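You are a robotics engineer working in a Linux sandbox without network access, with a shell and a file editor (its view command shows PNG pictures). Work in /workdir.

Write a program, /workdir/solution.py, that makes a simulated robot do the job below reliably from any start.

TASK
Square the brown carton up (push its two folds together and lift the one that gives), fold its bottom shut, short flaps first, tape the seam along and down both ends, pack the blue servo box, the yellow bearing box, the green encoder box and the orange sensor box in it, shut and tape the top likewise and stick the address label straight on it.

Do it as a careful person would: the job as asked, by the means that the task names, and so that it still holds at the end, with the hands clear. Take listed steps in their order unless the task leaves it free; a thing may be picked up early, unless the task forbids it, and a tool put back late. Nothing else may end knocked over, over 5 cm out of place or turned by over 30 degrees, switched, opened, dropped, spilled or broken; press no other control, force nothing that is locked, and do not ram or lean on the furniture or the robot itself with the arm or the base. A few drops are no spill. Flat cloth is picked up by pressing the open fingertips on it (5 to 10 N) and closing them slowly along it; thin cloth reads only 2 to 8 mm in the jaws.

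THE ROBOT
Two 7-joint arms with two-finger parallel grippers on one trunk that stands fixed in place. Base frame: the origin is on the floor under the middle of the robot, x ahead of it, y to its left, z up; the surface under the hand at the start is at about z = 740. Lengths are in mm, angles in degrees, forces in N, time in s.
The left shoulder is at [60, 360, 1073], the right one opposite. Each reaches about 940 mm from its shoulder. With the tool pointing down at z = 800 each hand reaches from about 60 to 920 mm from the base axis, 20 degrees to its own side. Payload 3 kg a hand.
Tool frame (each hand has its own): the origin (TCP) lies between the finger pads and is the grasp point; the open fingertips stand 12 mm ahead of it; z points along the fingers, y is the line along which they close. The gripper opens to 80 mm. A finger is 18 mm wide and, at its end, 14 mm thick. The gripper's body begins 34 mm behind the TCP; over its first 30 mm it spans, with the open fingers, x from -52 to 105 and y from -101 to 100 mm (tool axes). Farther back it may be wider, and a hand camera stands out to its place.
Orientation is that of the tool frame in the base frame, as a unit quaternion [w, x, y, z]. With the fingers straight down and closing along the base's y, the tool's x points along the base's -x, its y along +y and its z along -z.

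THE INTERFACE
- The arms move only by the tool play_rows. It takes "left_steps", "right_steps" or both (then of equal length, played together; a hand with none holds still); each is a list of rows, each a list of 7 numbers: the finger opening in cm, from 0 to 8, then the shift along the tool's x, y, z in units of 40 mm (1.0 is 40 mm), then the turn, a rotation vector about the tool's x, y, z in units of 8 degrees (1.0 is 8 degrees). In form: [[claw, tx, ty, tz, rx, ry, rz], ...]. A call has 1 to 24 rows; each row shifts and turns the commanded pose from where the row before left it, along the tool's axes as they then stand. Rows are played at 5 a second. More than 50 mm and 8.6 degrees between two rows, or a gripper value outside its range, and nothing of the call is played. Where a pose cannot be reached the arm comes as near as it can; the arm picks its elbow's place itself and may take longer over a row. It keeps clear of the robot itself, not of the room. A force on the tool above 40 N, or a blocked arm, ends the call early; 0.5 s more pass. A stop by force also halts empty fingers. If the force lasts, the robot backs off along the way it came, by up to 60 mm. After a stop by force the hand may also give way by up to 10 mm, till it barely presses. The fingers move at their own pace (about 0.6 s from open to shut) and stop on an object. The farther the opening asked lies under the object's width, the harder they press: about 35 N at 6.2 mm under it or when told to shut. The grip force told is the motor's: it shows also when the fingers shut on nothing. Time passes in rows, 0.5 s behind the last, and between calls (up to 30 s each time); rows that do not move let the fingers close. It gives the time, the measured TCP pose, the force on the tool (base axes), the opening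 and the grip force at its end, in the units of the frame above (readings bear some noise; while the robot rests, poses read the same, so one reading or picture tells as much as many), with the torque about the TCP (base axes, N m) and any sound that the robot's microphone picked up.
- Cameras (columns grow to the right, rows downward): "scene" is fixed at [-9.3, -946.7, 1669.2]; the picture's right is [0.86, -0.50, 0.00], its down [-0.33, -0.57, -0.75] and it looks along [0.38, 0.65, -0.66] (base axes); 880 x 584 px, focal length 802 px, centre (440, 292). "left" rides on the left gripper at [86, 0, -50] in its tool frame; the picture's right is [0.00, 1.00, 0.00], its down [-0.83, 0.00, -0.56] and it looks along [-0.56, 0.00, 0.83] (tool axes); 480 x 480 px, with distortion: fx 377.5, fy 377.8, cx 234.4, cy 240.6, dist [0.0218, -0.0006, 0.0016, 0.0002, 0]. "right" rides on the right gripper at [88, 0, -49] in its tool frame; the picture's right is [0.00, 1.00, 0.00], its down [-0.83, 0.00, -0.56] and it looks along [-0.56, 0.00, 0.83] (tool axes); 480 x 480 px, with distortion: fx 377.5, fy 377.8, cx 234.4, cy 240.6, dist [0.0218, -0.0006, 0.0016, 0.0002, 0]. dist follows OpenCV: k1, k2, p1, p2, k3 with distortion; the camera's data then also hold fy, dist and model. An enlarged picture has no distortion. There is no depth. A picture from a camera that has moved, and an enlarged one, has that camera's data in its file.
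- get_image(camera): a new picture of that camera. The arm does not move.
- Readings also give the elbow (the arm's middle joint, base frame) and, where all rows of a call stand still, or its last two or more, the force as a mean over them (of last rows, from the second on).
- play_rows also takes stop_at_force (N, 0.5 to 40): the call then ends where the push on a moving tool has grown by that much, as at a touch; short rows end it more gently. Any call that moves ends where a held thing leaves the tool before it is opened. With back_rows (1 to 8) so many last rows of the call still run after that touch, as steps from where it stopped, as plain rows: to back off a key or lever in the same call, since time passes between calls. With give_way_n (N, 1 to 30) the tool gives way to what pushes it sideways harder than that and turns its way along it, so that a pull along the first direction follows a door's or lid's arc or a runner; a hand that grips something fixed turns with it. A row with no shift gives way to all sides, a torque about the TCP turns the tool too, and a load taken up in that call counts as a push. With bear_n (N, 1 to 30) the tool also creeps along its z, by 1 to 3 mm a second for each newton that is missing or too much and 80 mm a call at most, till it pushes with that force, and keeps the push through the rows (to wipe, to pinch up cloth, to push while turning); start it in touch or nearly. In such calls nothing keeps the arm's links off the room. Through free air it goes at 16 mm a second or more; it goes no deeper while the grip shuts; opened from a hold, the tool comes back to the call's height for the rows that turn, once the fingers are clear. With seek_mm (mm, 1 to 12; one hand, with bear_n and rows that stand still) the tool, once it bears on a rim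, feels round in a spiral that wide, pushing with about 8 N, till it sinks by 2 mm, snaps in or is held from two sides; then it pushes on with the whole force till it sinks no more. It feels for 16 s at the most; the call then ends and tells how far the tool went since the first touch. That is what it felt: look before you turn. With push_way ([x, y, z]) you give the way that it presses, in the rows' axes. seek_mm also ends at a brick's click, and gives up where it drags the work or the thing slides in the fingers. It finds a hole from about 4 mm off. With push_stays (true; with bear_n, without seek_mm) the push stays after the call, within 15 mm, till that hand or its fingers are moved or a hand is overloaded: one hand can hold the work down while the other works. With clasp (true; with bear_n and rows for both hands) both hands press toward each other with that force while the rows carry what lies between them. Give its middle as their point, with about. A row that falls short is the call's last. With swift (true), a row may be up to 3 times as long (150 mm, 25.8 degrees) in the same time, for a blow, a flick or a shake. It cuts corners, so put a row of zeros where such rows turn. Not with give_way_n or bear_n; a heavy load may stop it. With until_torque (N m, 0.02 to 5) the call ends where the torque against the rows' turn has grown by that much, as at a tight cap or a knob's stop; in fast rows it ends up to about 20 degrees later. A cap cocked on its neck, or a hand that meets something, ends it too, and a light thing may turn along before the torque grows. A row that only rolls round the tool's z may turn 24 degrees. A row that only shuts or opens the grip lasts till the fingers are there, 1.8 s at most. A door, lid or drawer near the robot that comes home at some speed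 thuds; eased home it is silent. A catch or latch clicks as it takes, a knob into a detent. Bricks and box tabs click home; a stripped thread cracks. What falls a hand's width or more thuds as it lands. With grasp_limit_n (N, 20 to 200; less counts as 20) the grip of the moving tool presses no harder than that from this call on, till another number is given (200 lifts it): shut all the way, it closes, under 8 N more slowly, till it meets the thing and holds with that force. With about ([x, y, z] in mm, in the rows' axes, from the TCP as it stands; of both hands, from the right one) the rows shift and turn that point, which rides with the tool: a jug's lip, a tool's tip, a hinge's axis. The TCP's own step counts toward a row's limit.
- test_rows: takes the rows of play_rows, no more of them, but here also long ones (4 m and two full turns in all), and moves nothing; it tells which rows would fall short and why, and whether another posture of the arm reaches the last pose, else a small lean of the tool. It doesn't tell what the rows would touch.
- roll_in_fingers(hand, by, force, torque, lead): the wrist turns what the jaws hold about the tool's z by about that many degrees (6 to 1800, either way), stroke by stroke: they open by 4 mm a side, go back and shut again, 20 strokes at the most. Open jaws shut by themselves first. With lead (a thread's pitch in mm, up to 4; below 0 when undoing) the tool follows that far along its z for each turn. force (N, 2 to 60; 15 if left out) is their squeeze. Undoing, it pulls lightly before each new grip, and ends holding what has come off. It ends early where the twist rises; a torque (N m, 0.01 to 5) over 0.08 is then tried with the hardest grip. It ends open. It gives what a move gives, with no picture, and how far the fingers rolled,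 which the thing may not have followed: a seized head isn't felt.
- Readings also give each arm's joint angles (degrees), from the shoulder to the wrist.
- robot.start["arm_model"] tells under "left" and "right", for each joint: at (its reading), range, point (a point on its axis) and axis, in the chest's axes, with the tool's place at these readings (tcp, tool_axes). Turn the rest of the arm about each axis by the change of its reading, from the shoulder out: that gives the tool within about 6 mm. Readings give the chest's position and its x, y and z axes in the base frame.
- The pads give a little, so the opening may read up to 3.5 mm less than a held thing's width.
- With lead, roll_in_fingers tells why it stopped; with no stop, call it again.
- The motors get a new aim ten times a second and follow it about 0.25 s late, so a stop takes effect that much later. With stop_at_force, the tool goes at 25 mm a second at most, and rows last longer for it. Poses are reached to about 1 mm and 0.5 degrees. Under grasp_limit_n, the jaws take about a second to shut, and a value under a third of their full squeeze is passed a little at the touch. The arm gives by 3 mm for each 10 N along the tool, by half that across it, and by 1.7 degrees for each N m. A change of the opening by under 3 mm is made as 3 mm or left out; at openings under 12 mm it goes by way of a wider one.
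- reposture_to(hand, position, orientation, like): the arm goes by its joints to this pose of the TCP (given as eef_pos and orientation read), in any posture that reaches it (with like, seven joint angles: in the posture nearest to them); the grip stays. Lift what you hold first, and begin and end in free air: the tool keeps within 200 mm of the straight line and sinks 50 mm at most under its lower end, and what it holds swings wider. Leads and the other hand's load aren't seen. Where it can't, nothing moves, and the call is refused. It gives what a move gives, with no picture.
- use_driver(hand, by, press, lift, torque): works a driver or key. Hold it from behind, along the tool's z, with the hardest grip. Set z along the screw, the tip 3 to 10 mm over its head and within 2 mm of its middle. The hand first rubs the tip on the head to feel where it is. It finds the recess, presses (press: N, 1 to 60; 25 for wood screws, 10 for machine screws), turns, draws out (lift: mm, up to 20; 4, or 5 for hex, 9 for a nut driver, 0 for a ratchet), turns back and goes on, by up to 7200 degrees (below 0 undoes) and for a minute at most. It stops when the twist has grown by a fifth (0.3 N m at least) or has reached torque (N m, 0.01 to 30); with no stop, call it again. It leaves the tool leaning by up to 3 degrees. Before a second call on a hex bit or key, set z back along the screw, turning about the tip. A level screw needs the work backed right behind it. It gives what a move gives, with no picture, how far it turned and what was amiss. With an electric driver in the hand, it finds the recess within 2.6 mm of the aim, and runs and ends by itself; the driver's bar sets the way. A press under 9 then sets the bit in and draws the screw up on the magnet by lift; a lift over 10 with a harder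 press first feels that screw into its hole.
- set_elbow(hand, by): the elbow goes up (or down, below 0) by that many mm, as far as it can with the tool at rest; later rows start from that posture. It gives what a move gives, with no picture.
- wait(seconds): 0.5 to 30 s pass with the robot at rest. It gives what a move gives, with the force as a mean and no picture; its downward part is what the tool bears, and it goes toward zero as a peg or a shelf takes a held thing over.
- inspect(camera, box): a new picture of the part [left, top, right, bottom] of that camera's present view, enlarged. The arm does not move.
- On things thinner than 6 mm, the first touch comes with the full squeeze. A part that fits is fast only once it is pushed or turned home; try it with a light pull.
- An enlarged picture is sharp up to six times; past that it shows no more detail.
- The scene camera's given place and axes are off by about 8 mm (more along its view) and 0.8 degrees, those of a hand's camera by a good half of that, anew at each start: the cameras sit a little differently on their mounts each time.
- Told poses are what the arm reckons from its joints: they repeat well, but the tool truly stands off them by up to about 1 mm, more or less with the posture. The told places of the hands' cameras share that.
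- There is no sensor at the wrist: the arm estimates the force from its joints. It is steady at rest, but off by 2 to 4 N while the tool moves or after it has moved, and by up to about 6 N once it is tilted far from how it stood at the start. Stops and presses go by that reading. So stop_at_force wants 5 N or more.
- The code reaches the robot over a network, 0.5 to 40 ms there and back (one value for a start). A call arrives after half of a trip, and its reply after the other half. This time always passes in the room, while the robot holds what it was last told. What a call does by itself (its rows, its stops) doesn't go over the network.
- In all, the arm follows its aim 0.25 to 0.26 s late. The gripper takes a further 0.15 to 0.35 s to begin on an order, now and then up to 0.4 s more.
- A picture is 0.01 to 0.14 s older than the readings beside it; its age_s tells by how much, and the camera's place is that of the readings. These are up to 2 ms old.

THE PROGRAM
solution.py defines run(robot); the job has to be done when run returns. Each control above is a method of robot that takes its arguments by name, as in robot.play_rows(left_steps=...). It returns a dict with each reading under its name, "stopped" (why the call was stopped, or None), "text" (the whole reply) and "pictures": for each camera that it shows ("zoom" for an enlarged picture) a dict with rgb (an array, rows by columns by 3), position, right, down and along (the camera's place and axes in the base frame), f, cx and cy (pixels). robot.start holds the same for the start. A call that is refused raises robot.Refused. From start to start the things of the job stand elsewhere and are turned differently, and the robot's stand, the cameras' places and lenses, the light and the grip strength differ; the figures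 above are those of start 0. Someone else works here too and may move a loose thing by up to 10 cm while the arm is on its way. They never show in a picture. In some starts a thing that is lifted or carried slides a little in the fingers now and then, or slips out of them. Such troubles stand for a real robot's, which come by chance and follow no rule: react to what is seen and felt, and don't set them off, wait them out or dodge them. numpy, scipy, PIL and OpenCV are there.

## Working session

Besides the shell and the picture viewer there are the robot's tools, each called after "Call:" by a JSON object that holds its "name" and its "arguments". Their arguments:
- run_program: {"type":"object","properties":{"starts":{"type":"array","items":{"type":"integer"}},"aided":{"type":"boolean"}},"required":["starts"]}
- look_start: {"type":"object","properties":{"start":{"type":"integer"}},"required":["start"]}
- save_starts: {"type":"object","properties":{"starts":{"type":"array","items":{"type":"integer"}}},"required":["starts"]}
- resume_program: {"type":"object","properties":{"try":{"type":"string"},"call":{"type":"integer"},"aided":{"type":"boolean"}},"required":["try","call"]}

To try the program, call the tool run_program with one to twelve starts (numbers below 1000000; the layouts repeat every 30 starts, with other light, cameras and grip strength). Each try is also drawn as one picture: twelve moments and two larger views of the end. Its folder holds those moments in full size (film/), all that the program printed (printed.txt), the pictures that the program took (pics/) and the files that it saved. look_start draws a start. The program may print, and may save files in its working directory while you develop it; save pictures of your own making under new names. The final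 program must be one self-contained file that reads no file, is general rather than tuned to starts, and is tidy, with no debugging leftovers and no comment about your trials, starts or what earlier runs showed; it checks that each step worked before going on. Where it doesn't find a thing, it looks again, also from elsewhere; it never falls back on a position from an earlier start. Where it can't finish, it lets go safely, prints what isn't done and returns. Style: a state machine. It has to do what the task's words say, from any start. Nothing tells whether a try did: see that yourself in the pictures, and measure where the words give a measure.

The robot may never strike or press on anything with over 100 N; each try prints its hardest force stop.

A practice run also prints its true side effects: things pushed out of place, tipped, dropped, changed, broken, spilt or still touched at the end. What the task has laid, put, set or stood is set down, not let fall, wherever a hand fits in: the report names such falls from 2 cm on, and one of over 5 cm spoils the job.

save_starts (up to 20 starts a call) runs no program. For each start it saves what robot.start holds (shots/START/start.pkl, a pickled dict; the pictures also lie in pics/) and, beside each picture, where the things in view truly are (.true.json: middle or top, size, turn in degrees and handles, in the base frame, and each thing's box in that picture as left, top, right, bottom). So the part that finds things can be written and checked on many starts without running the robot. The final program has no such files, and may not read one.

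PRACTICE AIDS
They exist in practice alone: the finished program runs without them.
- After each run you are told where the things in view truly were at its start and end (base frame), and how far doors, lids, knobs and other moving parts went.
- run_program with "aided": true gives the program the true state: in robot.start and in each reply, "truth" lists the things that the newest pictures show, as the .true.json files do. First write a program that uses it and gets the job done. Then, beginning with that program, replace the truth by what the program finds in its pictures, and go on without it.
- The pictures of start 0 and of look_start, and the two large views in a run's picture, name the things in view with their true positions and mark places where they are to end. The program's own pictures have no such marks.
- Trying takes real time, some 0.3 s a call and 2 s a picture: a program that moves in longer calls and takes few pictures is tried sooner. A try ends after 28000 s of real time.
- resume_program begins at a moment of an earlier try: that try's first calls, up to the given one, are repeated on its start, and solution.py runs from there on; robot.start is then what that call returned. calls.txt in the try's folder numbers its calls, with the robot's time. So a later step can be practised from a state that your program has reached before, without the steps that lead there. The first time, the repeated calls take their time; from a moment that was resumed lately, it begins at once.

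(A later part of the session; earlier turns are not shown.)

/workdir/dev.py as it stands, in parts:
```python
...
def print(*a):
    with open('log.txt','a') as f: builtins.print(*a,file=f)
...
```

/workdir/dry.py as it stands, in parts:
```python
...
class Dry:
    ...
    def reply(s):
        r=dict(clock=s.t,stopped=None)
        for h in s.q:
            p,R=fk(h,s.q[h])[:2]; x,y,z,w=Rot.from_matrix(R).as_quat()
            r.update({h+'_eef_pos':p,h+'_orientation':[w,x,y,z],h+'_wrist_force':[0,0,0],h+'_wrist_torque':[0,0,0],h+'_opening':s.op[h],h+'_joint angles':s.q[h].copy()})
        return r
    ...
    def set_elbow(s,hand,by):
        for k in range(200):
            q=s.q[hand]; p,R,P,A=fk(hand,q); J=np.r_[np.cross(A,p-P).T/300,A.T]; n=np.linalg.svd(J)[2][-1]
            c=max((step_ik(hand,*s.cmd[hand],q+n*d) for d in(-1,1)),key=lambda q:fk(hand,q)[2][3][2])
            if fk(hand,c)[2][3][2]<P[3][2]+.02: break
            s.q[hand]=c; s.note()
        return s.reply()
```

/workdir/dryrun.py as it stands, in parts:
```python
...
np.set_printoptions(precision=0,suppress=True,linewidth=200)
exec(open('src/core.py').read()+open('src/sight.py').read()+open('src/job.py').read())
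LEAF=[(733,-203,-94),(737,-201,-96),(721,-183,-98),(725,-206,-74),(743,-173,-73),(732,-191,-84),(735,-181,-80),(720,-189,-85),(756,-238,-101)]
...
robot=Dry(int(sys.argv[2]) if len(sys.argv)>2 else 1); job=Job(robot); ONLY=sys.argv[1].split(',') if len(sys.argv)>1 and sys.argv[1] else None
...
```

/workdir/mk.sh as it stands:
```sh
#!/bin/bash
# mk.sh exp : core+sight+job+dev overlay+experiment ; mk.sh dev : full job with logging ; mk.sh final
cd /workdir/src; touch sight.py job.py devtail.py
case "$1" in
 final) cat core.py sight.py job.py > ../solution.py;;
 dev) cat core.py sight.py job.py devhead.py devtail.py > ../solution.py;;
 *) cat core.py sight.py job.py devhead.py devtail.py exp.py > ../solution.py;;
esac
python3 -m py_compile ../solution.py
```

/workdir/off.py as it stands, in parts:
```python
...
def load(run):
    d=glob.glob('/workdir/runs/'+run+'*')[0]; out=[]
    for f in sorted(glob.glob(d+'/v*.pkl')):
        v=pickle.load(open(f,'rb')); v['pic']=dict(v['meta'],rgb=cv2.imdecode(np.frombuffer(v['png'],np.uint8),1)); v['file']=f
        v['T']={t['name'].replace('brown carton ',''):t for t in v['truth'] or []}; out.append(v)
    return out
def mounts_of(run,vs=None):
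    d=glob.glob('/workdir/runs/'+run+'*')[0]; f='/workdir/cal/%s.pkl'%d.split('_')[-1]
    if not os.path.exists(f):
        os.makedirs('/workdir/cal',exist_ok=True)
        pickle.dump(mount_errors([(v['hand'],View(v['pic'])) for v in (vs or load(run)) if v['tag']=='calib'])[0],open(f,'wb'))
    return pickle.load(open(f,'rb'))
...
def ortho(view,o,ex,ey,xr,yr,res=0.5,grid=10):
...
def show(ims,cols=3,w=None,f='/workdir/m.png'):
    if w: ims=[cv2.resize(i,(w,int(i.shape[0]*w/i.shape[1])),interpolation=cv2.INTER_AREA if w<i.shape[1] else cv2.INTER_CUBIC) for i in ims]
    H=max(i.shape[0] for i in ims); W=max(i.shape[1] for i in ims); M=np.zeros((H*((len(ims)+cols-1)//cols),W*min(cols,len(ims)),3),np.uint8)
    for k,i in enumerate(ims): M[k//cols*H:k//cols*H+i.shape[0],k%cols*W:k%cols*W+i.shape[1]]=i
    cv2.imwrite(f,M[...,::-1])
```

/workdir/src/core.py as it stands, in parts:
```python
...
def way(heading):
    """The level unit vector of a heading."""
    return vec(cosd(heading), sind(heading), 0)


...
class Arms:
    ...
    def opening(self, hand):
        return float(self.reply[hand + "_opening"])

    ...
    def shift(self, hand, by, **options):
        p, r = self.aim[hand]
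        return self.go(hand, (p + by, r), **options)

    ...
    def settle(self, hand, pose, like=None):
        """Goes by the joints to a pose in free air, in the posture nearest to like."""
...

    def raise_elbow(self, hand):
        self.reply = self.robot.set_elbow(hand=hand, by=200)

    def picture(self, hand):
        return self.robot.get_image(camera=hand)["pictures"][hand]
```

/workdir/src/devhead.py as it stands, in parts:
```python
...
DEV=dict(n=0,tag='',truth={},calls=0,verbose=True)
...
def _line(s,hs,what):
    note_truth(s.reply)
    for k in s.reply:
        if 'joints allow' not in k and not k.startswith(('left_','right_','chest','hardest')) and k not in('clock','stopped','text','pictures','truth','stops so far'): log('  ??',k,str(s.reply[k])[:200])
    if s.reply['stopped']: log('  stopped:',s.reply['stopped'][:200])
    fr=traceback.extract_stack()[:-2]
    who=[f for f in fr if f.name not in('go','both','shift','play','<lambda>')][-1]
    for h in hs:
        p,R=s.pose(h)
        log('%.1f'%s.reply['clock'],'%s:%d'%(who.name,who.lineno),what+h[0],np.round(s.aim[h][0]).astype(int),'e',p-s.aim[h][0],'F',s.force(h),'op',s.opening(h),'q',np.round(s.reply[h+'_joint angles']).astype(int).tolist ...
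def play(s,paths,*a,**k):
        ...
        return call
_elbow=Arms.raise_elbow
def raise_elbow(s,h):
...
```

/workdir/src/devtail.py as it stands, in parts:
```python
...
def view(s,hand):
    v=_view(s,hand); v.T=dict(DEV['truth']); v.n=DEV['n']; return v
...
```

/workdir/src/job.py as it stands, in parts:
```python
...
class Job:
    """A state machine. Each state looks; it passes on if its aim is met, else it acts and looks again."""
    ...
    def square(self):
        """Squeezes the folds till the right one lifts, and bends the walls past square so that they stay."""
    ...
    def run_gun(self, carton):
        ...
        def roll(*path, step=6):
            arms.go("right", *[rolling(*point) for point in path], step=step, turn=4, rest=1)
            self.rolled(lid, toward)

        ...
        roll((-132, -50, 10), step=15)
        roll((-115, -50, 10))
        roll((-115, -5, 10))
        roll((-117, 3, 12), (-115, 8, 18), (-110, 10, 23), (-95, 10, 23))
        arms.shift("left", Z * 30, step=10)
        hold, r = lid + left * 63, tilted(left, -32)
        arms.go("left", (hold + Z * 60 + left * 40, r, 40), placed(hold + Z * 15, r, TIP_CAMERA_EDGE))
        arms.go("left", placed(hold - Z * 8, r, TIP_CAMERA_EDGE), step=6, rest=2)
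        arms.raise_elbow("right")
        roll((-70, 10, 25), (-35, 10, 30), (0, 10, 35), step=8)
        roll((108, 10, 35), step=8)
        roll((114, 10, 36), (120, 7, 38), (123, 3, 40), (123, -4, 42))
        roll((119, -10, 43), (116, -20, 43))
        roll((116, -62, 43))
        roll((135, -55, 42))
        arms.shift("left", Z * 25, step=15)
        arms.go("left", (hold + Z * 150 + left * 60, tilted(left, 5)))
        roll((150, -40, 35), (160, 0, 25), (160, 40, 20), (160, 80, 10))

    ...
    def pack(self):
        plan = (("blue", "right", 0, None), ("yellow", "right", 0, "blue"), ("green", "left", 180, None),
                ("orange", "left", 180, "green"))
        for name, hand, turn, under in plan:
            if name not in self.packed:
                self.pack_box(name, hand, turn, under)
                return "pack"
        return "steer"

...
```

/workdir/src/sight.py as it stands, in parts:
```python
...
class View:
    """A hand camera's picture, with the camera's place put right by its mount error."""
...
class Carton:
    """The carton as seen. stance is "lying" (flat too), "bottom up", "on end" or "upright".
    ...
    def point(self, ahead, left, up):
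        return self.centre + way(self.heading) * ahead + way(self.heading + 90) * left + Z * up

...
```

View /workdir/m.png

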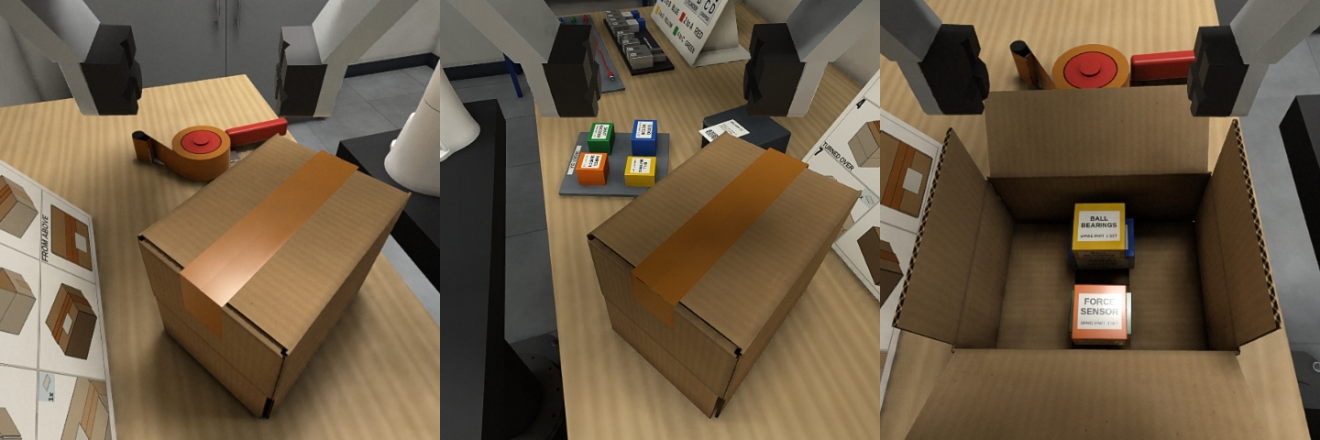

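```bash
cd /workdir && d=runs/056_start1; grep -E 'out of reach' $d/log.txt | cut -c1-250;  grep -E 'roll:|pack_box:80[78]' $d/log.txt | cut -c1-120 | tail -16; python3 - <<'E'
from off import *
m=mounts_of('052_start1')
vs={int(v['file'][-7:-4]):v for v in load('056')}
c=Carton('bottom up',452.5,-179.5,31.5); ims=[]
for i,s in ((28,1),(29,-1)):
    V=View(vs[i]['pic'],m[vs[i]['hand']]); ims.append(np.clip(ortho(V,c.point(114*s,0,53),way(c.heading+90)*s,Z,(-60,60),(-90,10),.25).astype(int)*2,0,255).astype(np.uint8))
show(ims,2)
E
```

```text
  ?? right hand out of reach, approached as far as the arm can row 1
233.3 roll:736 r [ 501 -150 1110] e [ 0.3 -0.1  2.2] F [3.  5.5 1.8] op 22.0 q [-35, 9, 38, 121, 63, 100, 25]
244.7 roll:736 r [ 390 -218 1098] e [ 0.1 -0.2  1.4] F [3.7 3.8 2.8] op 22.0 q [-44, -11, 34, 142, 61, 113, 1]
248.3 roll:736 r [ 298 -274 1098] e [ 0.6 -0.3  1.6] F [ 4.4  2.7 -1. ] op 22.0 q [-46, -24, 23, 153, 50, 123, -7]
250.8 roll:736 r [ 268 -292 1074] e [-0.8 -0.3  0.6] F [ 0.3  0.1 -4.8] op 22.0 q [-48, -24, 21, 157, 45, 122, -18]
252.3 roll:736 r [ 272 -290 1057] e [-1.  -0.4  1.6] F [ 0.6  2.1 -5.3] op 22.7 q [-48, -21, 22, 158, 45, 119, -20]
254.5 roll:736 r [ 272 -290 1015] e [-0.6 -0.7  1.5] F [-0.4  1.3 -5.2] op 22.3 q [-48, -14, 23, 159, 44, 111, -24]
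256.0 roll:736 r [ 258 -299 1023] e [0.6 0.2 1.2] F [ 6.9  4.5 -7.2] op 22.3 q [-48, -16, 22, 160, 42, 114, -24]
266.1 roll:736 r [ 318 -262 1184] e [ 0.1 -0.9  0.9] F [ 3.8  3.4 -5.8] op 22.0 q [-50, -28, 27, 142, 55, 135, 27]
395.9 pack_box:807 r [ 440 -244  798] e [-1.3  0.8 -1.3] F [ 0.5  0.  -2. ] op 69.8 q [25, 18, 1, 142, -46, 47, -24]
397.8 pack_box:808 r [ 439 -244  783] e [0. 0. 0.] F [ 1.9 -1.4  0.1] op 69.8 q [25, 20, 1, 142, -47, 45, -23]
423.8 pack_box:807 r [ 440 -244  830] e [-1.1 -1.5  0. ] F [-1.1 -0.4 -2.6] op 51.8 q [24, 13, 2, 144, -43, 50, -27]
425.6 pack_box:808 r [ 440 -245  816] e [0. 0. 0.] F [ 1.4 -1.3  0.6] op 51.8 q [24, 15, 2, 143, -44, 48, -26]
449.7 pack_box:807 l [ 440 -167  792] e [ 1.2 -4.3 11.6] F [-3.5  5.1 20.5] op 61.8 q [50, 57, 13, 70, -26, 84, -20]
450.8 pack_box:808 l [ 441 -172  803] e [0. 0. 0.] F [-0.5  0.  -1.1] op 61.8 q [50, 56, 13, 70, -26, 83, -20]
472.4 pack_box:807 l [ 440 -167  828] e [-0.1  0.  -0.7] F [-0.6  0.6 -1.7] op 47.9 q [51, 56, 14, 67, -27, 90, -20]
474.5 pack_box:808 l [ 440 -167  812] e [0. 0. 0.] F [-0.4 -1.  -0.2] op 47.9 q [51, 58, 14, 67, -27, 89, -20]
```

View /workdir/m.png

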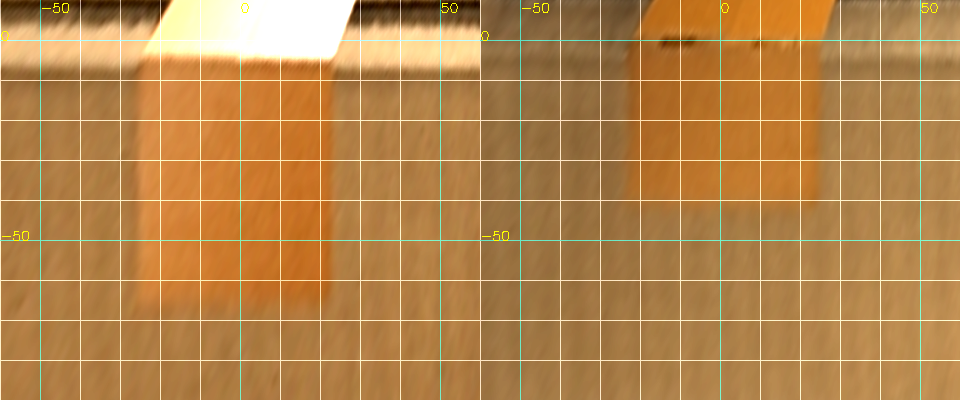

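```bash
cd /workdir
python3 - <<'E'
p='src/core.py'; s=open(p).read()
s=s.replace('''    def raise_elbow(self, hand):
        self.reply = self.robot.set_elbow(hand=hand, by=200)

''','')
open(p,'w').write(s)
p='src/devhead.py'; s=open(p).read()
s=s[:s.index("_elbow=Arms")]
s=s.replace("'op',s.opening(h),","'op',s.opening(h),*(['gf',s.reply[h+'_gripper_force']] if what=='G' else []),")
open(p,'w').write(s)
p='src/job.py'; s=open(p).read()
a=s.index('        arms.raise_elbow("right")'); b=s.index('        arms.shift("left", Z * 25, step=15)')
s=s[:a]+'''        roll((-70, 10, 25), (-25, 10, 32), step=8)
        arms.settle("right", arms.aim["right"], [-5, 0, -3, 138, 57, 105, 0])
        roll((0, 10, 35), (108, 10, 38), step=8)
        roll((114, 10, 40), (120, 7, 43), (123, 3, 46), (123, -4, 48))
        roll((119, -10, 49), (116, -20, 49))
        roll((116, -64, 49))
        roll((133, -60, 44))
'''+s[b:]
s=s.replace('''(("blue", "right", 0, None), ("yellow", "right", 0, "blue"), ("green", "left", 180, None),
                ("orange"''','''(("green", "left", 180, None), ("blue", "right", 0, None), ("yellow", "right", 0, "blue"),
                ("orange"''')
open(p,'w').write(s)
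p='src/devtail.py'; s=open(p).read()
s+='''
_recover=Job.recover
def recover(s):
    if s.fresh is not None and DEV['tag'].split('/')[0] in ABORT_IN: s.view('left'); s.view('right'); raise StopHere
    _recover(s)
ABORT_IN=('tape','pack','label'); Job.recover=recover
'''
open(p,'w').write(s)
E
python3 dryrun.py tape | cut -c1-150 | grep -v '^==' | grep -E 'roll|Sr' | grep = ; ./mk.sh dev
```

```text
  roll:733 r [ 572. -107. 1054.] q [-26, 29, 38, 106, 55, 91, 42] arms=53
  roll:733 r [ 558. -116. 1054.] q [-28, 27, 37, 109, 55, 92, 40] arms=52
  roll:733 r [ 558. -116. 1099.] q [-28, 22, 38, 108, 58, 95, 43] arms=52
  roll:733 r [ 506. -148. 1110.] q [-33, 10, 36, 120, 62, 100, 25] arms=38
  roll:733 r [ 424. -199. 1102.] q [-37, -4, 31, 136, 62, 109, 8] arms=25
  run_gun:753 Sr [ 424. -199. 1102.] q [-4, -4, -2, 136, 61, 107, 9] arms=25 carton=-53
  roll:733 r [ 297. -279. 1094.] q [-12, -21, -11, 154, 46, 114, -3] arms=25
  roll:733 r [ 261. -301. 1064.] q [-14, -22, -15, 160, 40, 113, -18] arms=58
  roll:733 r [ 265. -298. 1046.] q [-13, -18, -15, 160, 40, 110, -22] arms=56
  roll:733 r [ 265. -298. 1002.] q [-12, -11, -15, 160, 40, 105, -28] butt=55 arms=50
  roll:733 r [ 262. -301. 1015.] q [-13, -14, -15, 160, 39, 107, -22] butt=55 arms=51
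  roll:733 r [ 572. -107.  976.] q [-24, 37, 35, 106, 51, 86, 36] leaf=8
  roll:733 r [ 558. -116.  976.] q [-25, 35, 35, 109, 52, 86, 35] leaf=12
  roll:733 r [ 506. -148. 1032.] q [-31, 19, 35, 122, 58, 93, 19] arms=38
  roll:733 r [ 424. -199. 1024.] q [-36, 6, 32, 137, 58, 99, 1] arms=25
  run_gun:753 Sr [ 424. -199. 1024.] q [-3, 5, -1, 137, 60, 102, 0] arms=24 carton=-54
  roll:733 r [ 297. -279. 1016.] q [-11, -10, -9, 156, 45, 105, -14] arms=25
  roll:733 r [ 261. -301.  985.] q [-14, -8, -13, 160, 39, 103, -30] butt=52 arms=58
  roll:733 r [ 265. -298.  967.] q [-13, -4, -13, 160, 40, 101, -34] butt=53 arms=56
  roll:733 r [ 265. -298.  923.] q [-12, 6, -12, 158, 42, 96, -40] arms=50
  roll:733 r [ 262. -301.  936.] q [-12, 2, -12, 159, 40, 97, -33] arms=51
  see_ends:766 Sr [ 361. -296. 1046.] q [22, -48, -14, 164, -3, 59, -60] lim=9
```

Call:
{"name": "run_program", "arguments": {"starts": [4,5,6,7,8,9], "aided": true}}

```text
start 4: the program ran to its end; ended at 412 s after 196 calls; force stops 0; side effects: none; picture: runs/057_start4/film.png
truly, at the start (base frame, mm): blue servo box middle [421.0, 180.0, 769.0], turned -83.0 degrees; brown carton inside top [358.0, -110.0, 823.0], turned -102.0 degrees; yellow bearing box middle [433.0, 86.0, 763.0], turned -83.0 degrees; green encoder box middle [336.0, 169.0, 766.0], turned -83.0 degrees; orange sensor box middle [348.0, 75.0, 767.0], turned -83.0 degrees; address label middle [549.0, 120.0, 815.0], turned -112.0 degrees; label feeder middle [591.0, 103.0, 777.0], turned -112.0 degrees; brown carton back top flap middle [458.0, -295.0, 751.0], turned to 0.0 degrees (shut 90.0, open 0.0); brown carton front top flap middle [491.0, -139.0, 742.0], turned to 0.0 degrees (shut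 90.0, open 0.0); brown carton right top flap middle [447.0, -324.0, 745.0], turned to -0.0 degrees (shut 90.0, open 0.0); brown carton back wall middle [368.0, -276.0, 751.0], turned to 178.0 degrees (shut 90.0, open 0.0); brown carton left top flap middle [494.0, -109.0, 748.0], turned to 0.0 degrees (shut 90.0, open 0.0); picking board middle [379.0, 129.0, 744.0], turned -83.0 degrees; brown carton right wall middle [362.0, -306.0, 745.0], turned to 2.0 degrees (shut 90.0, open 0.0); brown carton left wall middle [408.0, -90.0, 748.0], turned to 2.0 degrees (shut 90.0, open 0.0); brown carton back bottom flap middle [279.0, -257.0, 751.0], turned to 0.0 degrees (shut 90.0, open 0.0)
truly, at the end (base frame, mm): brown carton middle [441.0, -123.0, 792.0], turned -1.0 degrees; blue servo box middle [422.0, 180.0, 769.0], turned -82.0 degrees; yellow bearing box middle [433.0, 86.0, 763.0], turned -83.0 degrees; green encoder box middle [441.0, -164.0, 761.0], turned 180.0 degrees; orange sensor box middle [348.0, 75.0, 767.0], turned -83.0 degrees; address label middle [549.0, 120.0, 815.0], turned -112.0 degrees; picking board middle [379.0, 129.0, 744.0], turned -83.0 degrees; label feeder middle [591.0, 103.0, 777.0], turned -112.0 degrees; brown carton front top flap middle [441.0, -91.0, 868.0], turned to -52.9 degrees (shut 90.0, open 0.0); green hose plug middle [406.0, 492.0, 756.0], turned 0.0 degrees; red hose plug middle [447.0, 492.0, 756.0], turned 0.0 degrees; blue hose plug middle [365.0, 492.0, 756.0], turned 0.0 degrees; brown carton front bottom flap middle [441.0, -164.0, 742.0], turned to 90.2 degrees (shut 90.0, open 0.0); yellow hose plug middle [324.0, 492.0, 756.0], turned 0.0 degrees; brown carton left top flap middle [329.0, -204.0, 880.0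], turned to 0.0 degrees (shut 90.0, open 0.0); brown carton right top flap middle [552.0, -206.0, 880.0], turned to 0.6 degrees (shut 90.0, open 0.0)
truly, parts that move: brown carton back top flap turns from 90 (shut) to 0 (open) degrees: 0 at the start, -94.2 to 0.7 on the way, -53 at the end; brown carton front top flap turns from 90 (shut) to 0 (open) degrees: 0 at the start, -93.9 to 1 on the way, -52.9 at the end; brown carton right top flap turns from 90 (shut) to 0 (open) degrees: -0 at the start, -0 to 0.6 on the way, 0.6 at the end; brown carton back wall turns from 90 (shut) to 0 (open) degrees: 178 at the start, 45 to 178 on the way, 90.2 at the end; brown carton left top flap turns from 90 (shut) to 0 (open) degrees: 0 at the start, 0 to 0 on the way, 0 at the end; brown carton right wall turns from 90 (shut) to 0 (open) degrees: 2 at the start, 2 to 135 on the way, 89.8 at the end; brown carton left wall turns from 90 (shut) to 0 (open) degrees: 2 at the start, 2 to 135 on the way, 89.8 at the end; brown carton back bottom flap turns from 90 (shut) to 0 (open) degrees: 0 at the start, -0.1 to 90.3 on the way, 90 at the end
pack: right hand out of reach, approached as far as the arm can: row 17 (row 17: joint 7 at its end (1 is at the shoulder); short by 8.0 mm and 8.0 degrees)

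start 5: the program ran to its end; ended at 392 s after 190 calls; force stops 1, the hardest at 40 N; side effects: sp servo is still touched; picture: runs/057_start5/film.png
truly, at the start (base frame, mm): blue servo box middle [415.0, 184.0, 769.0], turned -88.0 degrees; brown carton inside top [383.0, -134.0, 823.0], turned -73.0 degrees; yellow bearing box middle [417.0, 89.0, 763.0], turned -88.0 degrees; green encoder box middle [329.0, 181.0, 766.0], turned -88.0 degrees; orange sensor box middle [331.0, 86.0, 767.0], turned -88.0 degrees; address label middle [583.0, 156.0, 815.0], turned -111.0 degrees; brown carton back top flap middle [561.0, -246.0, 751.0], turned to -0.0 degrees (shut 90.0, open 0.0); brown carton back wall middle [473.0, -273.0, 751.0], turned to 178.0 degrees (shut 90.0, open 0.0); brown carton right top flap middle [566.0, -276.0, 745.0], turned to -0.0 degrees (shut 90.0, open 0.0); carton leaflet middle [733.0, -203.0, 873.0], turned -94.0 degrees; brown carton right wall middle [482.0, -302.0, 745.0], turned to 2.0 degrees (shut 90.0, open 0.0); brown carton front top flap middle [513.0, -94.0, 742.0], turned to 0.0 degrees (shut 90.0, open 0.0); brown carton left top flap middle [500.0, -66.0, 748.0], turned to 0.0 degrees (shut 90.0, open 0.0); brown carton back bottom flap middle [386.0, -301.0, 751.0], turned to 0.0 degrees (shut 90.0, open 0.0); brown carton left wall middle [417.0, -92.0, 748.0], turned to 2.0 degrees (shut 90.0, open 0.0); brown carton right bottom flap middle [399.0, -328.0, 745.0], turned to -0.0 degrees (shut 90.0, open 0.0)
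truly, at the end (base frame, mm): brown carton middle [441.0, -124.0, 792.0], turned 0.0 degrees; blue servo box middle [415.0, 183.0, 769.0], turned -88.0 degrees; brown carton inside top [440.0, -206.0, 748.0], turned 0.0 degrees; yellow bearing box middle [417.0, 89.0, 763.0], turned -88.0 degrees; green encoder box middle [262.0, 174.0, 763.0], turned -88.0 degrees; orange sensor box middle [331.0, 86.0, 767.0], turned -88.0 degrees; address label middle [583.0, 156.0, 815.0], turned -111.0 degrees; picking board middle [368.0, 137.0, 744.0], turned -88.0 degrees; label feeder middle [626.0, 139.0, 777.0], turned -111.0 degrees; brown carton front top flap middle [441.0, -92.0, 868.0], turned to -52.7 degrees (shut 90.0, open 0.0); yellow hose plug middle [324.0, 492.0, 756.0], turned 0.0 degrees; blue hose plug middle [365.0, 492.0, 756.0], turned 0.0 degrees; brown carton back top flap middle [440.0, -320.0, 867.0], turned to -53.2 degrees (shut 90.0, open 0.0); red tape gun middle [465.0, -545.0, 769.0], turned 4.0 degrees; brown carton front bottom flap middle [440.0, -165.0, 742.0], turned to 90.2 degrees (shut 90.0, open 0.0); brown carton left wall middle [328.0, -205.0, 792.0], turned to 89.9 degrees (shut 90.0, open 0.0)
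truly, parts that move: brown carton back top flap turns from 90 (shut) to 0 (open) degrees: -0 at the start, -94.4 to 1 on the way, -53.2 at the end; brown carton back wall turns from 90 (shut) to 0 (open) degrees: 178 at the start, 45 to 178 on the way, 90.1 at the end; brown carton right top flap turns from 90 (shut) to 0 (open) degrees: -0 at the start, -0 to 0.6 on the way, 0.6 at the end; brown carton right wall turns from 90 (shut) to 0 (open) degrees: 2 at the start, 2 to 135 on the way, 89.9 at the end; brown carton front top flap turns from 90 (shut) to 0 (open) degrees: 0 at the start, -93.7 to 1 on the way, -52.7 at the end; brown carton left top flap turns from 90 (shut) to 0 (open) degrees: 0 at the start, 0 to 0 on the way, 0 at the end; brown carton back bottom flap turns from 90 (shut) to 0 (open) degrees: 0 at the start, -0.1 to 90.3 on the way, 90 at the end; brown carton left wall turns from 90 (shut) to 0 (open) degrees: 2 at the start, 2 to 135 on the way, 89.9 at the end
pack: stopped in row 6 (left hand): the force on the tool passed its limit at 40 N (the readings are from after the stop); the commanded pose is now the measured one

start 6: the program ran to its end; ended at 700 s after 353 calls; force stops 1, the hardest at 40 N; side effects: sp label is still touched; picture: runs/057_start6/film.png
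truly, at the start (base frame, mm): blue servo box middle [423.0, 151.0, 769.0], turned -94.0 degrees; brown carton inside top [347.0, -171.0, 823.0], turned -99.0 degrees; yellow bearing box middle [416.0, 56.0, 763.0], turned -94.0 degrees; green encoder box middle [338.0, 157.0, 766.0], turned -94.0 degrees; orange sensor box middle [330.0, 63.0, 767.0], turned -94.0 degrees; address label middle [529.0, 131.0, 815.0], turned -106.0 degrees; brown carton back top flap middle [456.0, -350.0, 751.0], turned to 0.0 degrees (shut 90.0, open 0.0); brown carton right top flap middle [447.0, -379.0, 745.0], turned to -0.0 degrees (shut 90.0, open 0.0); label feeder middle [573.0, 119.0, 777.0], turned -106.0 degrees; brown carton front top flap middle [481.0, -192.0, 742.0], turned to 0.0 degrees (shut 90.0, open 0.0); carton leaflet middle [770.0, -220.0, 873.0], turned -83.0 degrees; brown carton back wall middle [366.0, -336.0, 751.0], turned to 178.0 degrees (shut 90.0, open 0.0); brown carton left top flap middle [482.0, -162.0, 748.0], turned to 0.0 degrees (shut 90.0, open 0.0); brown carton right wall middle [361.0, -366.0, 745.0], turned to 2.0 degrees (shut 90.0, open 0.0); red tape gun middle [436.0, -563.0, 769.0], turned 21.0 degrees; brown carton left wall middle [396.0, -148.0, 748.0], turned to 2.0 degrees (shut 90.0, open 0.0)
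truly, at the end (base frame, mm): brown carton middle [416.0, -106.0, 792.0], turned 32.0 degrees; address label middle [489.0, -220.0, 845.0], turned -59.0 degrees; brown carton back top flap middle [481.0, -211.0, 843.0], turned to 89.5 degrees (shut 90.0, open 0.0); brown carton back wall middle [502.0, -245.0, 792.0], turned to 90.3 degrees (shut 90.0, open 0.0); brown carton left top flap middle [398.0, -213.0, 839.0], turned to 89.7 degrees (shut 90.0, open 0.0); brown carton front top flap middle [437.0, -141.0, 843.0], turned to 89.8 degrees (shut 90.0, open 0.0); brown carton left wall middle [364.0, -234.0, 792.0], turned to 89.7 degrees (shut 90.0, open 0.0); carton leaflet middle [770.0, -220.0, 873.0], turned -83.0 degrees; red tape gun middle [437.0, -563.0, 769.0], turned 21.0 degrees; label feeder middle [573.0, 119.0, 777.0], turned -106.0 degrees; green hose plug middle [406.0, 492.0, 756.0], turned 0.0 degrees; picking board middle [372.0, 110.0, 744.0], turned -94.0 degrees; blue hose plug middle [365.0, 492.0, 756.0], turned 0.0 degrees; red hose plug middle [447.0, 492.0, 756.0], turned 0.0 degrees
truly, parts that move: brown carton back top flap turns from 90 (shut) to 0 (open) degrees: 0 at the start, -93.6 to 90.3 on the way, 89.5 at the end; brown carton right top flap turns from 90 (shut) to 0 (open) degrees: -0 at the start, -0.4 to 151.4 on the way, 89.9 at the end; brown carton front top flap turns from 90 (shut) to 0 (open) degrees: 0 at the start, -94.2 to 90.3 on the way, 89.8 at the end; brown carton back wall turns from 90 (shut) to 0 (open) degrees: 178 at the start, 45 to 178 on the way, 90.3 at the end; brown carton left top flap turns from 90 (shut) to 0 (open) degrees: 0 at the start, 0 to 148.7 on the way, 89.7 at the end; brown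 carton right wall turns from 90 (shut) to 0 (open) degrees: 2 at the start, 2 to 135 on the way, 89.7 at the end; brown carton left wall turns from 90 (shut) to 0 (open) degrees: 2 at the start, 2 to 135 on the way, 89.7 at the end; brown carton right bottom flap turns from 90 (shut) to 0 (open) degrees: -0 at the start, -0 to 141.3 on the way, 89.7 at the end
square: it found no way there; nothing moved
label: stopped in row 5 (right hand): the force on the tool passed its limit at 40 N (the readings are from after the stop); the commanded pose is now the measured one

start 7: the program ran to its end; ended at 410 s after 196 calls; force stops 0; side effects: none; picture: runs/057_start7/film.png
truly, at the start (base frame, mm): brown carton middle [408.0, -163.0, 742.0], turned -97.0 degrees; blue servo box middle [447.0, 189.0, 769.0], turned -89.0 degrees; brown carton inside top [364.0, -157.0, 823.0], turned -97.0 degrees; yellow bearing box middle [449.0, 94.0, 763.0], turned -89.0 degrees; green encoder box middle [361.0, 187.0, 766.0], turned -89.0 degrees; orange sensor box middle [363.0, 92.0, 767.0], turned -89.0 degrees; address label middle [568.0, 114.0, 815.0], turned -68.0 degrees; brown carton back top flap middle [480.0, -332.0, 751.0], turned to 0.0 degrees (shut 90.0, open 0.0); brown carton back wall middle [389.0, -321.0, 751.0], turned to 178.0 degrees (shut 90.0, open 0.0); brown carton front top flap middle [499.0, -174.0, 742.0], turned to 0.0 degrees (shut 90.0, open 0.0); brown carton left top flap middle [499.0, -143.0, 748.0], turned to 0.0 degrees (shut 90.0, open 0.0); label feeder middle [610.0, 131.0, 777.0], turned -68.0 degrees; carton leaflet middle [737.0, -201.0, 873.0], turned -96.0 degrees; brown carton left wall middle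 [412.0, -133.0, 748.0], turned to 2.0 degrees (shut 90.0, open 0.0); brown carton back bottom flap middle [299.0, -311.0, 751.0], turned to 0.0 degrees (shut 90.0, open 0.0); red tape gun middle [439.0, -541.0, 769.0], turned 16.0 degrees
truly, at the end (base frame, mm): brown carton middle [441.0, -124.0, 792.0], turned 0.0 degrees; blue servo box middle [448.0, 189.0, 769.0], turned -89.0 degrees; yellow bearing box middle [449.0, 94.0, 763.0], turned -89.0 degrees; orange sensor box middle [363.0, 92.0, 767.0], turned -89.0 degrees; address label middle [568.0, 114.0, 815.0], turned -68.0 degrees; picking board middle [400.0, 143.0, 744.0], turned -89.0 degrees; label feeder middle [610.0, 131.0, 777.0], turned -68.0 degrees; red hose plug middle [447.0, 492.0, 756.0], turned 0.0 degrees; green hose plug middle [406.0, 492.0, 756.0], turned 0.0 degrees; blue hose plug middle [365.0, 492.0, 756.0], turned 0.0 degrees; yellow hose plug middle [324.0, 492.0, 756.0], turned 0.0 degrees; brown carton left wall middle [328.0, -205.0, 792.0], turned to 89.7 degrees (shut 90.0, open 0.0)
truly, parts that move: brown carton back top flap turns from 90 (shut) to 0 (open) degrees: 0 at the start, -94 to 1.4 on the way, -52.9 at the end; brown carton back wall turns from 90 (shut) to 0 (open) degrees: 178 at the start, 45 to 178 on the way, 90.3 at the end; brown carton front top flap turns from 90 (shut) to 0 (open) degrees: 0 at the start, -94.2 to 0.6 on the way, -53 at the end; brown carton left top flap turns from 90 (shut) to 0 (open) degrees: 0 at the start, 0 to 0 on the way, 0 at the end; brown carton left wall turns from 90 (shut) to 0 (open) degrees: 2 at the start, 2 to 135 on the way, 89.7 at the end; brown carton back bottom flap turns from 90 (shut) to 0 (open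) degrees: 0 at the start, -0.1 to 90.3 on the way, 90 at the end; brown carton left bottom flap turns from 90 (shut) to 0 (open) degrees: 0 at the start, 0 to 140.2 on the way, 89.9 at the end; brown carton front bottom flap turns from 90 (shut) to 0 (open) degrees: 0 at the start, 0 to 90.3 on the way, 90.2 at the end
pack: right hand out of reach, approached as far as the arm can: row 16 (row 16: joint 7 at its end (1 is at the shoulder); short by 4.0 mm and 3.0 degrees)

start 8: the program ran to its end; ended at 408 s after 196 calls; force stops 0; side effects: none; picture: runs/057_start8/film.png
truly, at the start (base frame, mm): blue servo box middle [415.0, 177.0, 769.0], turned -86.0 degrees; brown carton inside top [369.0, -138.0, 823.0], turned -84.0 degrees; yellow bearing box middle [422.0, 82.0, 763.0], turned -86.0 degrees; green encoder box middle [329.0, 170.0, 766.0], turned -86.0 degrees; orange sensor box middle [336.0, 76.0, 767.0], turned -86.0 degrees; address label middle [547.0, 119.0, 815.0], turned -107.0 degrees; brown carton back top flap middle [522.0, -282.0, 751.0], turned to 0.0 degrees (shut 90.0, open 0.0); label feeder middle [590.0, 105.0, 777.0], turned -107.0 degrees; brown carton back wall middle [431.0, -292.0, 751.0], turned to 178.0 degrees (shut 90.0, open 0.0); brown carton right top flap middle [521.0, -313.0, 745.0], turned to -0.0 degrees (shut 90.0, open 0.0); brown carton front top flap middle [505.0, -123.0, 742.0], turned to 0.0 degrees (shut 90.0, open 0.0); brown carton left top flap middle [497.0, -94.0, 748.0], turned to 0.0 degrees (shut 90.0, open 0.0); brown carton right wall middle [434.0, -322.0, 745.0], turned to 2.0 degrees (shut 90.0, open 0.0); brown carton left wall middle [410.0, -103.0, 748.0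], turned to 2.0 degrees (shut 90.0, open 0.0); carton leaflet middle [757.0, -229.0, 873.0], turned -80.0 degrees; brown carton back bottom flap middle [340.0, -302.0, 751.0], turned to 0.0 degrees (shut 90.0, open 0.0)
truly, at the end (base frame, mm): brown carton middle [441.0, -124.0, 792.0], turned -1.0 degrees; blue servo box middle [415.0, 177.0, 769.0], turned -86.0 degrees; brown carton inside top [440.0, -206.0, 748.0], turned -1.0 degrees; yellow bearing box middle [422.0, 82.0, 763.0], turned -86.0 degrees; green encoder box middle [440.0, -165.0, 761.0], turned 180.0 degrees; orange sensor box middle [336.0, 76.0, 767.0], turned -86.0 degrees; address label middle [547.0, 119.0, 815.0], turned -107.0 degrees; picking board middle [371.0, 128.0, 744.0], turned -86.0 degrees; label feeder middle [590.0, 105.0, 777.0], turned -107.0 degrees; brown carton front top flap middle [441.0, -91.0, 868.0], turned to -52.9 degrees (shut 90.0, open 0.0); green hose plug middle [406.0, 492.0, 756.0], turned 0.0 degrees; red hose plug middle [447.0, 492.0, 756.0], turned 0.0 degrees; blue hose plug middle [365.0, 492.0, 756.0], turned 0.0 degrees; brown carton front bottom flap middle [440.0, -165.0, 742.0], turned to 90.2 degrees (shut 90.0, open 0.0); yellow hose plug middle [324.0, 492.0, 756.0], turned 0.0 degrees; brown carton left top flap middle [328.0, -205.0, 880.0], turned to 0.0 degrees (shut 90.0, open 0.0)
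truly, parts that move: brown carton back top flap turns from 90 (shut) to 0 (open) degrees: 0 at the start, -94 to 0.8 on the way, -52.8 at the end; brown carton back wall turns from 90 (shut) to 0 (open) degrees: 178 at the start, 45 to 178 on the way, 90.3 at the end; brown carton right top flap turns from 90 (shut) to 0 (open) degrees: -0 at the start, -0 to 0.1 on the way, 0.1 at the end; brown carton front top flap turns from 90 (shut) to 0 (open) degrees: 0 at the start, -94.1 to 0.6 on the way, -52.9 at the end; brown carton left top flap turns from 90 (shut) to 0 (open) degrees: 0 at the start, 0 to 0 on the way, 0 at the end; brown carton right wall turns from 90 (shut) to 0 (open) degrees: 2 at the start, 2 to 135 on the way, 89.7 at the end; brown carton left wall turns from 90 (shut) to 0 (open) degrees: 2 at the start, 2 to 135 on the way, 89.7 at the end; brown carton back bottom flap turns from 90 (shut) to 0 (open) degrees: 0 at the start, 0 to 90.3 on the way, 90 at the end
pack: right hand out of reach, approached as far as the arm can: row 17 (row 17: joint 7 at its end (1 is at the shoulder); short by 7.0 mm and 7.0 degrees)

start 9: the program ran to its end; ended at 408 s after 196 calls; force stops 0; side effects: none; picture: runs/057_start9/film.png
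truly, at the start (base frame, mm): blue servo box middle [440.0, 183.0, 769.0], turned -86.0 degrees; brown carton inside top [397.0, -125.0, 823.0], turned -85.0 degrees; yellow bearing box middle [448.0, 88.0, 763.0], turned -86.0 degrees; green encoder box middle [355.0, 176.0, 766.0], turned -86.0 degrees; orange sensor box middle [362.0, 82.0, 767.0], turned -86.0 degrees; address label middle [558.0, 125.0, 815.0], turned -76.0 degrees; label feeder middle [602.0, 136.0, 777.0], turned -76.0 degrees; brown carton back top flap middle [546.0, -272.0, 751.0], turned to 0.0 degrees (shut 90.0, open 0.0); brown carton back wall middle [455.0, -280.0, 751.0], turned to 178.0 degrees (shut 90.0, open 0.0); picking board middle [396.0, 134.0, 744.0], turned -86.0 degrees; carton leaflet middle [721.0, -183.0, 873.0], turned -98.0 degrees; brown carton right top flap middle [545.0, -302.0, 745.0], turned to -0.0 degrees (shut 90.0, open 0.0); brown carton right wall middle [458.0, -310.0, 745.0], turned to 2.0 degrees (shut 90.0, open 0.0); brown carton front top flap middle [532.0, -112.0, 742.0], turned to 0.0 degrees (shut 90.0, open 0.0); brown carton left top flap middle [525.0, -83.0, 748.0], turned to 0.0 degrees (shut 90.0, open 0.0); brown carton left wall middle [438.0, -91.0, 748.0], turned to 2.0 degrees (shut 90.0, open 0.0)
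truly, at the end (base frame, mm): brown carton middle [441.0, -124.0, 792.0], turned 0.0 degrees; blue servo box middle [441.0, 183.0, 769.0], turned -85.0 degrees; brown carton inside top [441.0, -205.0, 748.0], turned 0.0 degrees; yellow bearing box middle [448.0, 88.0, 763.0], turned -86.0 degrees; green encoder box middle [441.0, -163.0, 762.0], turned -180.0 degrees; orange sensor box middle [362.0, 82.0, 767.0], turned -86.0 degrees; address label middle [558.0, 125.0, 815.0], turned -76.0 degrees; picking board middle [396.0, 134.0, 744.0], turned -86.0 degrees; label feeder middle [602.0, 136.0, 777.0], turned -76.0 degrees; brown carton front top flap middle [441.0, -91.0, 868.0], turned to -52.9 degrees (shut 90.0, open 0.0); red hose plug middle [447.0, 492.0, 756.0], turned 0.0 degrees; green hose plug middle [406.0, 492.0, 756.0], turned 0.0 degrees; blue hose plug middle [365.0, 492.0, 756.0], turned 0.0 degrees; brown carton front bottom flap middle [441.0, -164.0, 742.0], turned to 90.2 degrees (shut 90.0, open 0.0); yellow hose plug middle [324.0, 492.0, 756.0], turned 0.0 degrees; brown carton left top flap middle [329.0, -205.0, 880.0], turned to 0.0 degrees (shut 90.0, open 0.0)
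truly, parts that move: brown carton back top flap turns from 90 (shut) to 0 (open) degrees: 0 at the start, -94.3 to 1.1 on the way, -53 at the end; brown carton back wall turns from 90 (shut) to 0 (open) degrees: 178 at the start, 45 to 178 on the way, 90.1 at the end; brown carton right top flap turns from 90 (shut) to 0 (open) degrees: -0 at the start, -0 to 0.4 on the way, 0.4 at the end; brown carton right wall turns from 90 (shut) to 0 (open) degrees: 2 at the start, 2 to 135 on the way, 89.9 at the end; brown carton front top flap turns from 90 (shut) to 0 (open) degrees: 0 at the start, -94.1 to 0.7 on the way, -52.9 at the end; brown carton left top flap turns from 90 (shut) to 0 (open) degrees: 0 at the start, 0 to 0 on the way, 0 at the end; brown carton left wall turns from 90 (shut) to 0 (open) degrees: 2 at the start, 2 to 135 on the way, 89.9 at the end; brown carton back bottom flap turns from 90 (shut) to 0 (open) degrees: 0 at the start, 0 to 90.3 on the way, 90 at the end
pack: right hand out of reach, approached as far as the arm can: row 16 (row 16: joint 7 at its end (1 is at the shoulder); short by 6.0 mm and 5.0 degrees)
```

```bash
cd /workdir
for s in 4 5 6 7 8 9; do d=runs/057_start$s; echo "-- $s gf $(grep -o 'take_gun.* gf [0-9.]*' $d/log.txt | grep -o 'gf.*' | tr '\n' ' ')"; grep -E '^== ' $d/log.txt | awk '{printf "%s ",$3}' | sed 's/fold_//g;s/_flaps//g;s/stand_//g'; echo; grep -E '\?\?' $d/log.txt | grep -v heard | cut -c1-140;  grep -E '^== .*heard: [a-z]' $d/log.txt | cut -c1-120; done; sed -n '/BOX green/,$p' runs/057_start5/log.txt | cut -c1-130 | head -12;  grep pack_box runs/057_start4/log.txt | tail -6 | cut -c1-130
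```

```text
-- 4 gf gf 42.9 
calibrate slide_flat slide_flat square square bottom_up bottom_up short short steer steer long long tape tape upright upright upright spread_long spread_long pack pack 
  ?? stopped in row 6 (left hand) the force on the tool changed by as much as was asked; the commanded pose now lies on the row's line, as f
  ?? right hand out of reach, approached as far as the arm can row 17 (row 17: joint 7 at its end (1 is at the shoulder); short by 8.0 mm an
== #15 tape bottom t=283 heard: ripripriprip, riprip, rip, rip, ripripripripsnap
-- 5 gf gf 28.7 
calibrate slide_flat slide_flat slide_flat square square bottom_up bottom_up short short steer steer long long tape tape upright upright upright spread_long spread_long pack 
  ?? stopped in row 6 (left hand) the force on the tool passed its limit at 40 N (the readings are from after the stop); the commanded pose 
== #16 tape bottom t=294 heard: ripripriprip, riprip, rip, ripripripripsnap
-- 6 gf gf 26.5 gf 25.8 
calibrate slide_flat slide_flat square square square bottom_up bottom_up short short steer steer long long tape tape upright upright upright spread_long spread_long pack pack pack pack pack steer steer short short short long long tape tape label 
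  ?? stopped in row 6 (left hand) the force on the tool changed by as much as was asked; the commanded pose now lies on the row's line, as f
  ?? stopped in row 6 (right hand) the force on the tool changed by as much as was asked; the commanded pose now lies on the row's line, as 
  ?? stopped in row 6 (right hand) the force on the tool changed by as much as was asked; the commanded pose now lies on the row's line, as 
  ?? stopped in row 6 (left hand) the force on the tool changed by as much as was asked; the commanded pose now lies on the row's line, as f
  ?? stopped in row 5 (right hand) the force on the tool passed its limit at 40 N (the readings are from after the stop); the commanded pose
== #16 tape bottom t=282 heard: ripripriprip, riprip, rip, rip, ripripripsnap
== #35 tape top t=657 heard: ripripripriprip, rip, ripriprip, snap, ripsnap
-- 7 gf gf 28.9 
calibrate slide_flat slide_flat square square bottom_up bottom_up short short steer steer long long tape tape upright upright upright spread_long spread_long pack pack 
  ?? stopped in row 6 (left hand) the force on the tool changed by as much as was asked; the commanded pose now lies on the row's line, as f
  ?? right hand out of reach, approached as far as the arm can row 16 (row 16: joint 7 at its end (1 is at the shoulder); short by 4.0 mm an
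== #15 tape bottom t=282 heard: ripripriprip, riprip, rip, rip, ripripripripsnap
-- 8 gf gf 38.9 
calibrate slide_flat slide_flat square square bottom_up bottom_up short short steer steer long long tape tape upright upright upright spread_long spread_long pack pack 
  ?? stopped in row 6 (left hand) the force on the tool changed by as much as was asked; the commanded pose now lies on the row's line, as f
  ?? right hand out of reach, approached as far as the arm can row 17 (row 17: joint 7 at its end (1 is at the shoulder); short by 7.0 mm an
== #15 tape bottom t=281 heard: ripripriprip, riprip, rip, ripripripripsnap
-- 9 gf gf 42.0 
calibrate slide_flat slide_flat square square bottom_up bottom_up short short steer steer long long tape tape upright upright upright spread_long spread_long pack pack 
  ?? stopped in row 6 (left hand) the force on the tool changed by as much as was asked; the commanded pose now lies on the row's line, as f
  ?? right hand out of reach, approached as far as the arm can row 16 (row 16: joint 7 at its end (1 is at the shoulder); short by 6.0 mm an
== #15 tape bottom t=280 heard: ripripriprip, riprip, rip, ripripripripsnap
  BOX green [329.0, 181.0, 766.0] -88.0 0
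390.2 pack_box:794 l [329 181 839] e [-0.4  0.4  0.3] F [-0.7  0.  -1.7] op 79.6 q [27, 8, 0, 149, 19, 57, 13]
  ?? stopped in row 6 (left hand) the force on the tool passed its limit at 40 N (the readings are from after the stop); the comma
  stopped: stopped in row 6 (left hand): the force on the tool passed its limit at 40 N (the readings are from after the stop); th
392.2 pack_box:795 l [330 182 782] e [0. 0. 0.] F [ 0.4  0.3 -0.3] op 79.6 q [26, 17, 1, 148, 23, 48, 8]
391.7 pack_box:804 l [ 441 -166  792] e [-0.  -0.2 -0.2] F [-1.4  1.9  3. ] op 61.8 q [52, 60, 12, 66, -27, 88, -21]
393.5 pack_box:805 l [ 441 -166  778] e [0. 0. 0.] F [-0.6  0.6  2.6] op 61.8 q [52, 62, 12, 65, -27, 87, -21]
394.6 pack_box:806 Gl [ 441 -166  778] e [0.1 0.  0. ] F [-0.6  0.5  3.2] op 73.7 gf 0.0 q [52, 62, 12, 65, -27, 87, -21]
398.2 pack_box:807 l [ 441 -166  990] e [-0.1  1.3  0.1] F [-0.5  2.7  1.6] op 73.7 q [52, 45, 13, 63, -25, 104, -26]
407.4 pack_box:787 Sr [ 420  140 1018] e [ 0.9 -0.6 -0.1] F [-0.4 -2.5 -0.6] op 70.0 q [42, 21, 10, 98, 10, 72, 48]
412.2 pack_box:794 r [422 168 895] e [0. 0. 0.] F [-0.2 -1.6 -2.3] op 79.9 q [120, 50, -62, 118, 90, 25, 119]
```

```bash
cd /workdir && grep -h 'pack_box:795' runs/057_start[46789]/log.txt | cut -c1-120; python3 - <<'E'
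from off import *
vs=load('057_start5')
for v in vs[-4:]: print(v['file'][-8:],v['hand'],{n[:5]:(t['centre'],t['yaw'],t['tilt']) for n,t in v['T'].items() if n.endswith('box')})
f=sorted(glob.glob('runs/057_start5/film/*'))[-1]
im=cv2.imread(f)[...,::-1]; print(im.shape)
show([np.rot90(vs[-3]['pic']['rgb'],2),np.rot90(vs[-2]['pic']['rgb'],2),cv2.resize(im[100:400,150:450],(480,480))],3,w=440)
E
```

```text
381.8 pack_box:795 l [336 169 779] e [ 0.5 -0.3  1.7] F [-0.9  1.7  9.8] op 79.9 q [29, 18, -2, 146, 26, 48, 12]
378.7 pack_box:795 l [338 157 779] e [ 0.6 -0.3  2. ] F [-2.   1.5  7.7] op 79.7 q [29, 20, 1, 143, 18, 50, 10]
411.9 pack_box:795 r [424 151 785] e [-0.2  0.3  0.6] F [0.1 0.9 2.4] op 80.0 q [47, 39, 12, 111, -77, 38, -54]
440.8 pack_box:795 r [416  56 777] e [-0.2  0.6  0.9] F [-0.1 -1.4  5.1] op 73.9 q [43, 31, 9, 126, -90, 32, -44]
465.8 pack_box:795 l [330  63 781] e [-0.3  0.  -0.2] F [-0.4  1.8 -0.9] op 69.8 q [32, 25, 8, 134, 21, 52, 19]
381.4 pack_box:795 l [361 187 779] e [ 0.7 -0.4  1.8] F [-2.  -0.6 10.2] op 79.4 q [26, 20, -2, 142, 19, 51, 9]
377.7 pack_box:795 l [329 170 779] e [0.7 0.  1.7] F [-1.6  1.8  9.1] op 79.9 q [27, 18, 2, 147, 24, 47, 12]
377.7 pack_box:795 l [355 176 779] e [1.  0.1 1.9] F [-0.7 -2.6  5.7] op 80.0 q [27, 20, -2, 143, 22, 50, 11]
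v037.pkl right {'blue ': ([415.0, 184.0, 769.0], -88.0, 0), 'yello': ([417.0, 89.0, 763.0], -88.0, 0), 'green': ([329.0, 181.0, 766.0], -88.0, 0), 'orang': ([331.0, 86.0, 767.0], -88.0, 0)}
v038.pkl left {'blue ': ([415.0, 184.0, 769.0], -88.0, 0), 'yello': ([417.0, 89.0, 763.0], -88.0, 0), 'green': ([329.0, 181.0, 766.0], -88.0, 0), 'orang': ([331.0, 86.0, 767.0], -88.0, 0)}
v039.pkl left {'blue ': ([415.0, 183.0, 769.0], -88.0, 0), 'yello': ([417.0, 89.0, 763.0], -88.0, 0), 'green': ([262.0, 174.0, 763.0], -88.0, 21), 'orang': ([331.0, 86.0, 767.0], -88.0, 0)}
v040.pkl right {'blue ': ([415.0, 183.0, 769.0], -88.0, 0), 'yello': ([417.0, 89.0, 763.0], -88.0, 0), 'green': ([262.0, 174.0, 763.0], -88.0, 21), 'orang': ([331.0, 86.0, 767.0], -88.0, 0)}
(400, 640, 3)
```

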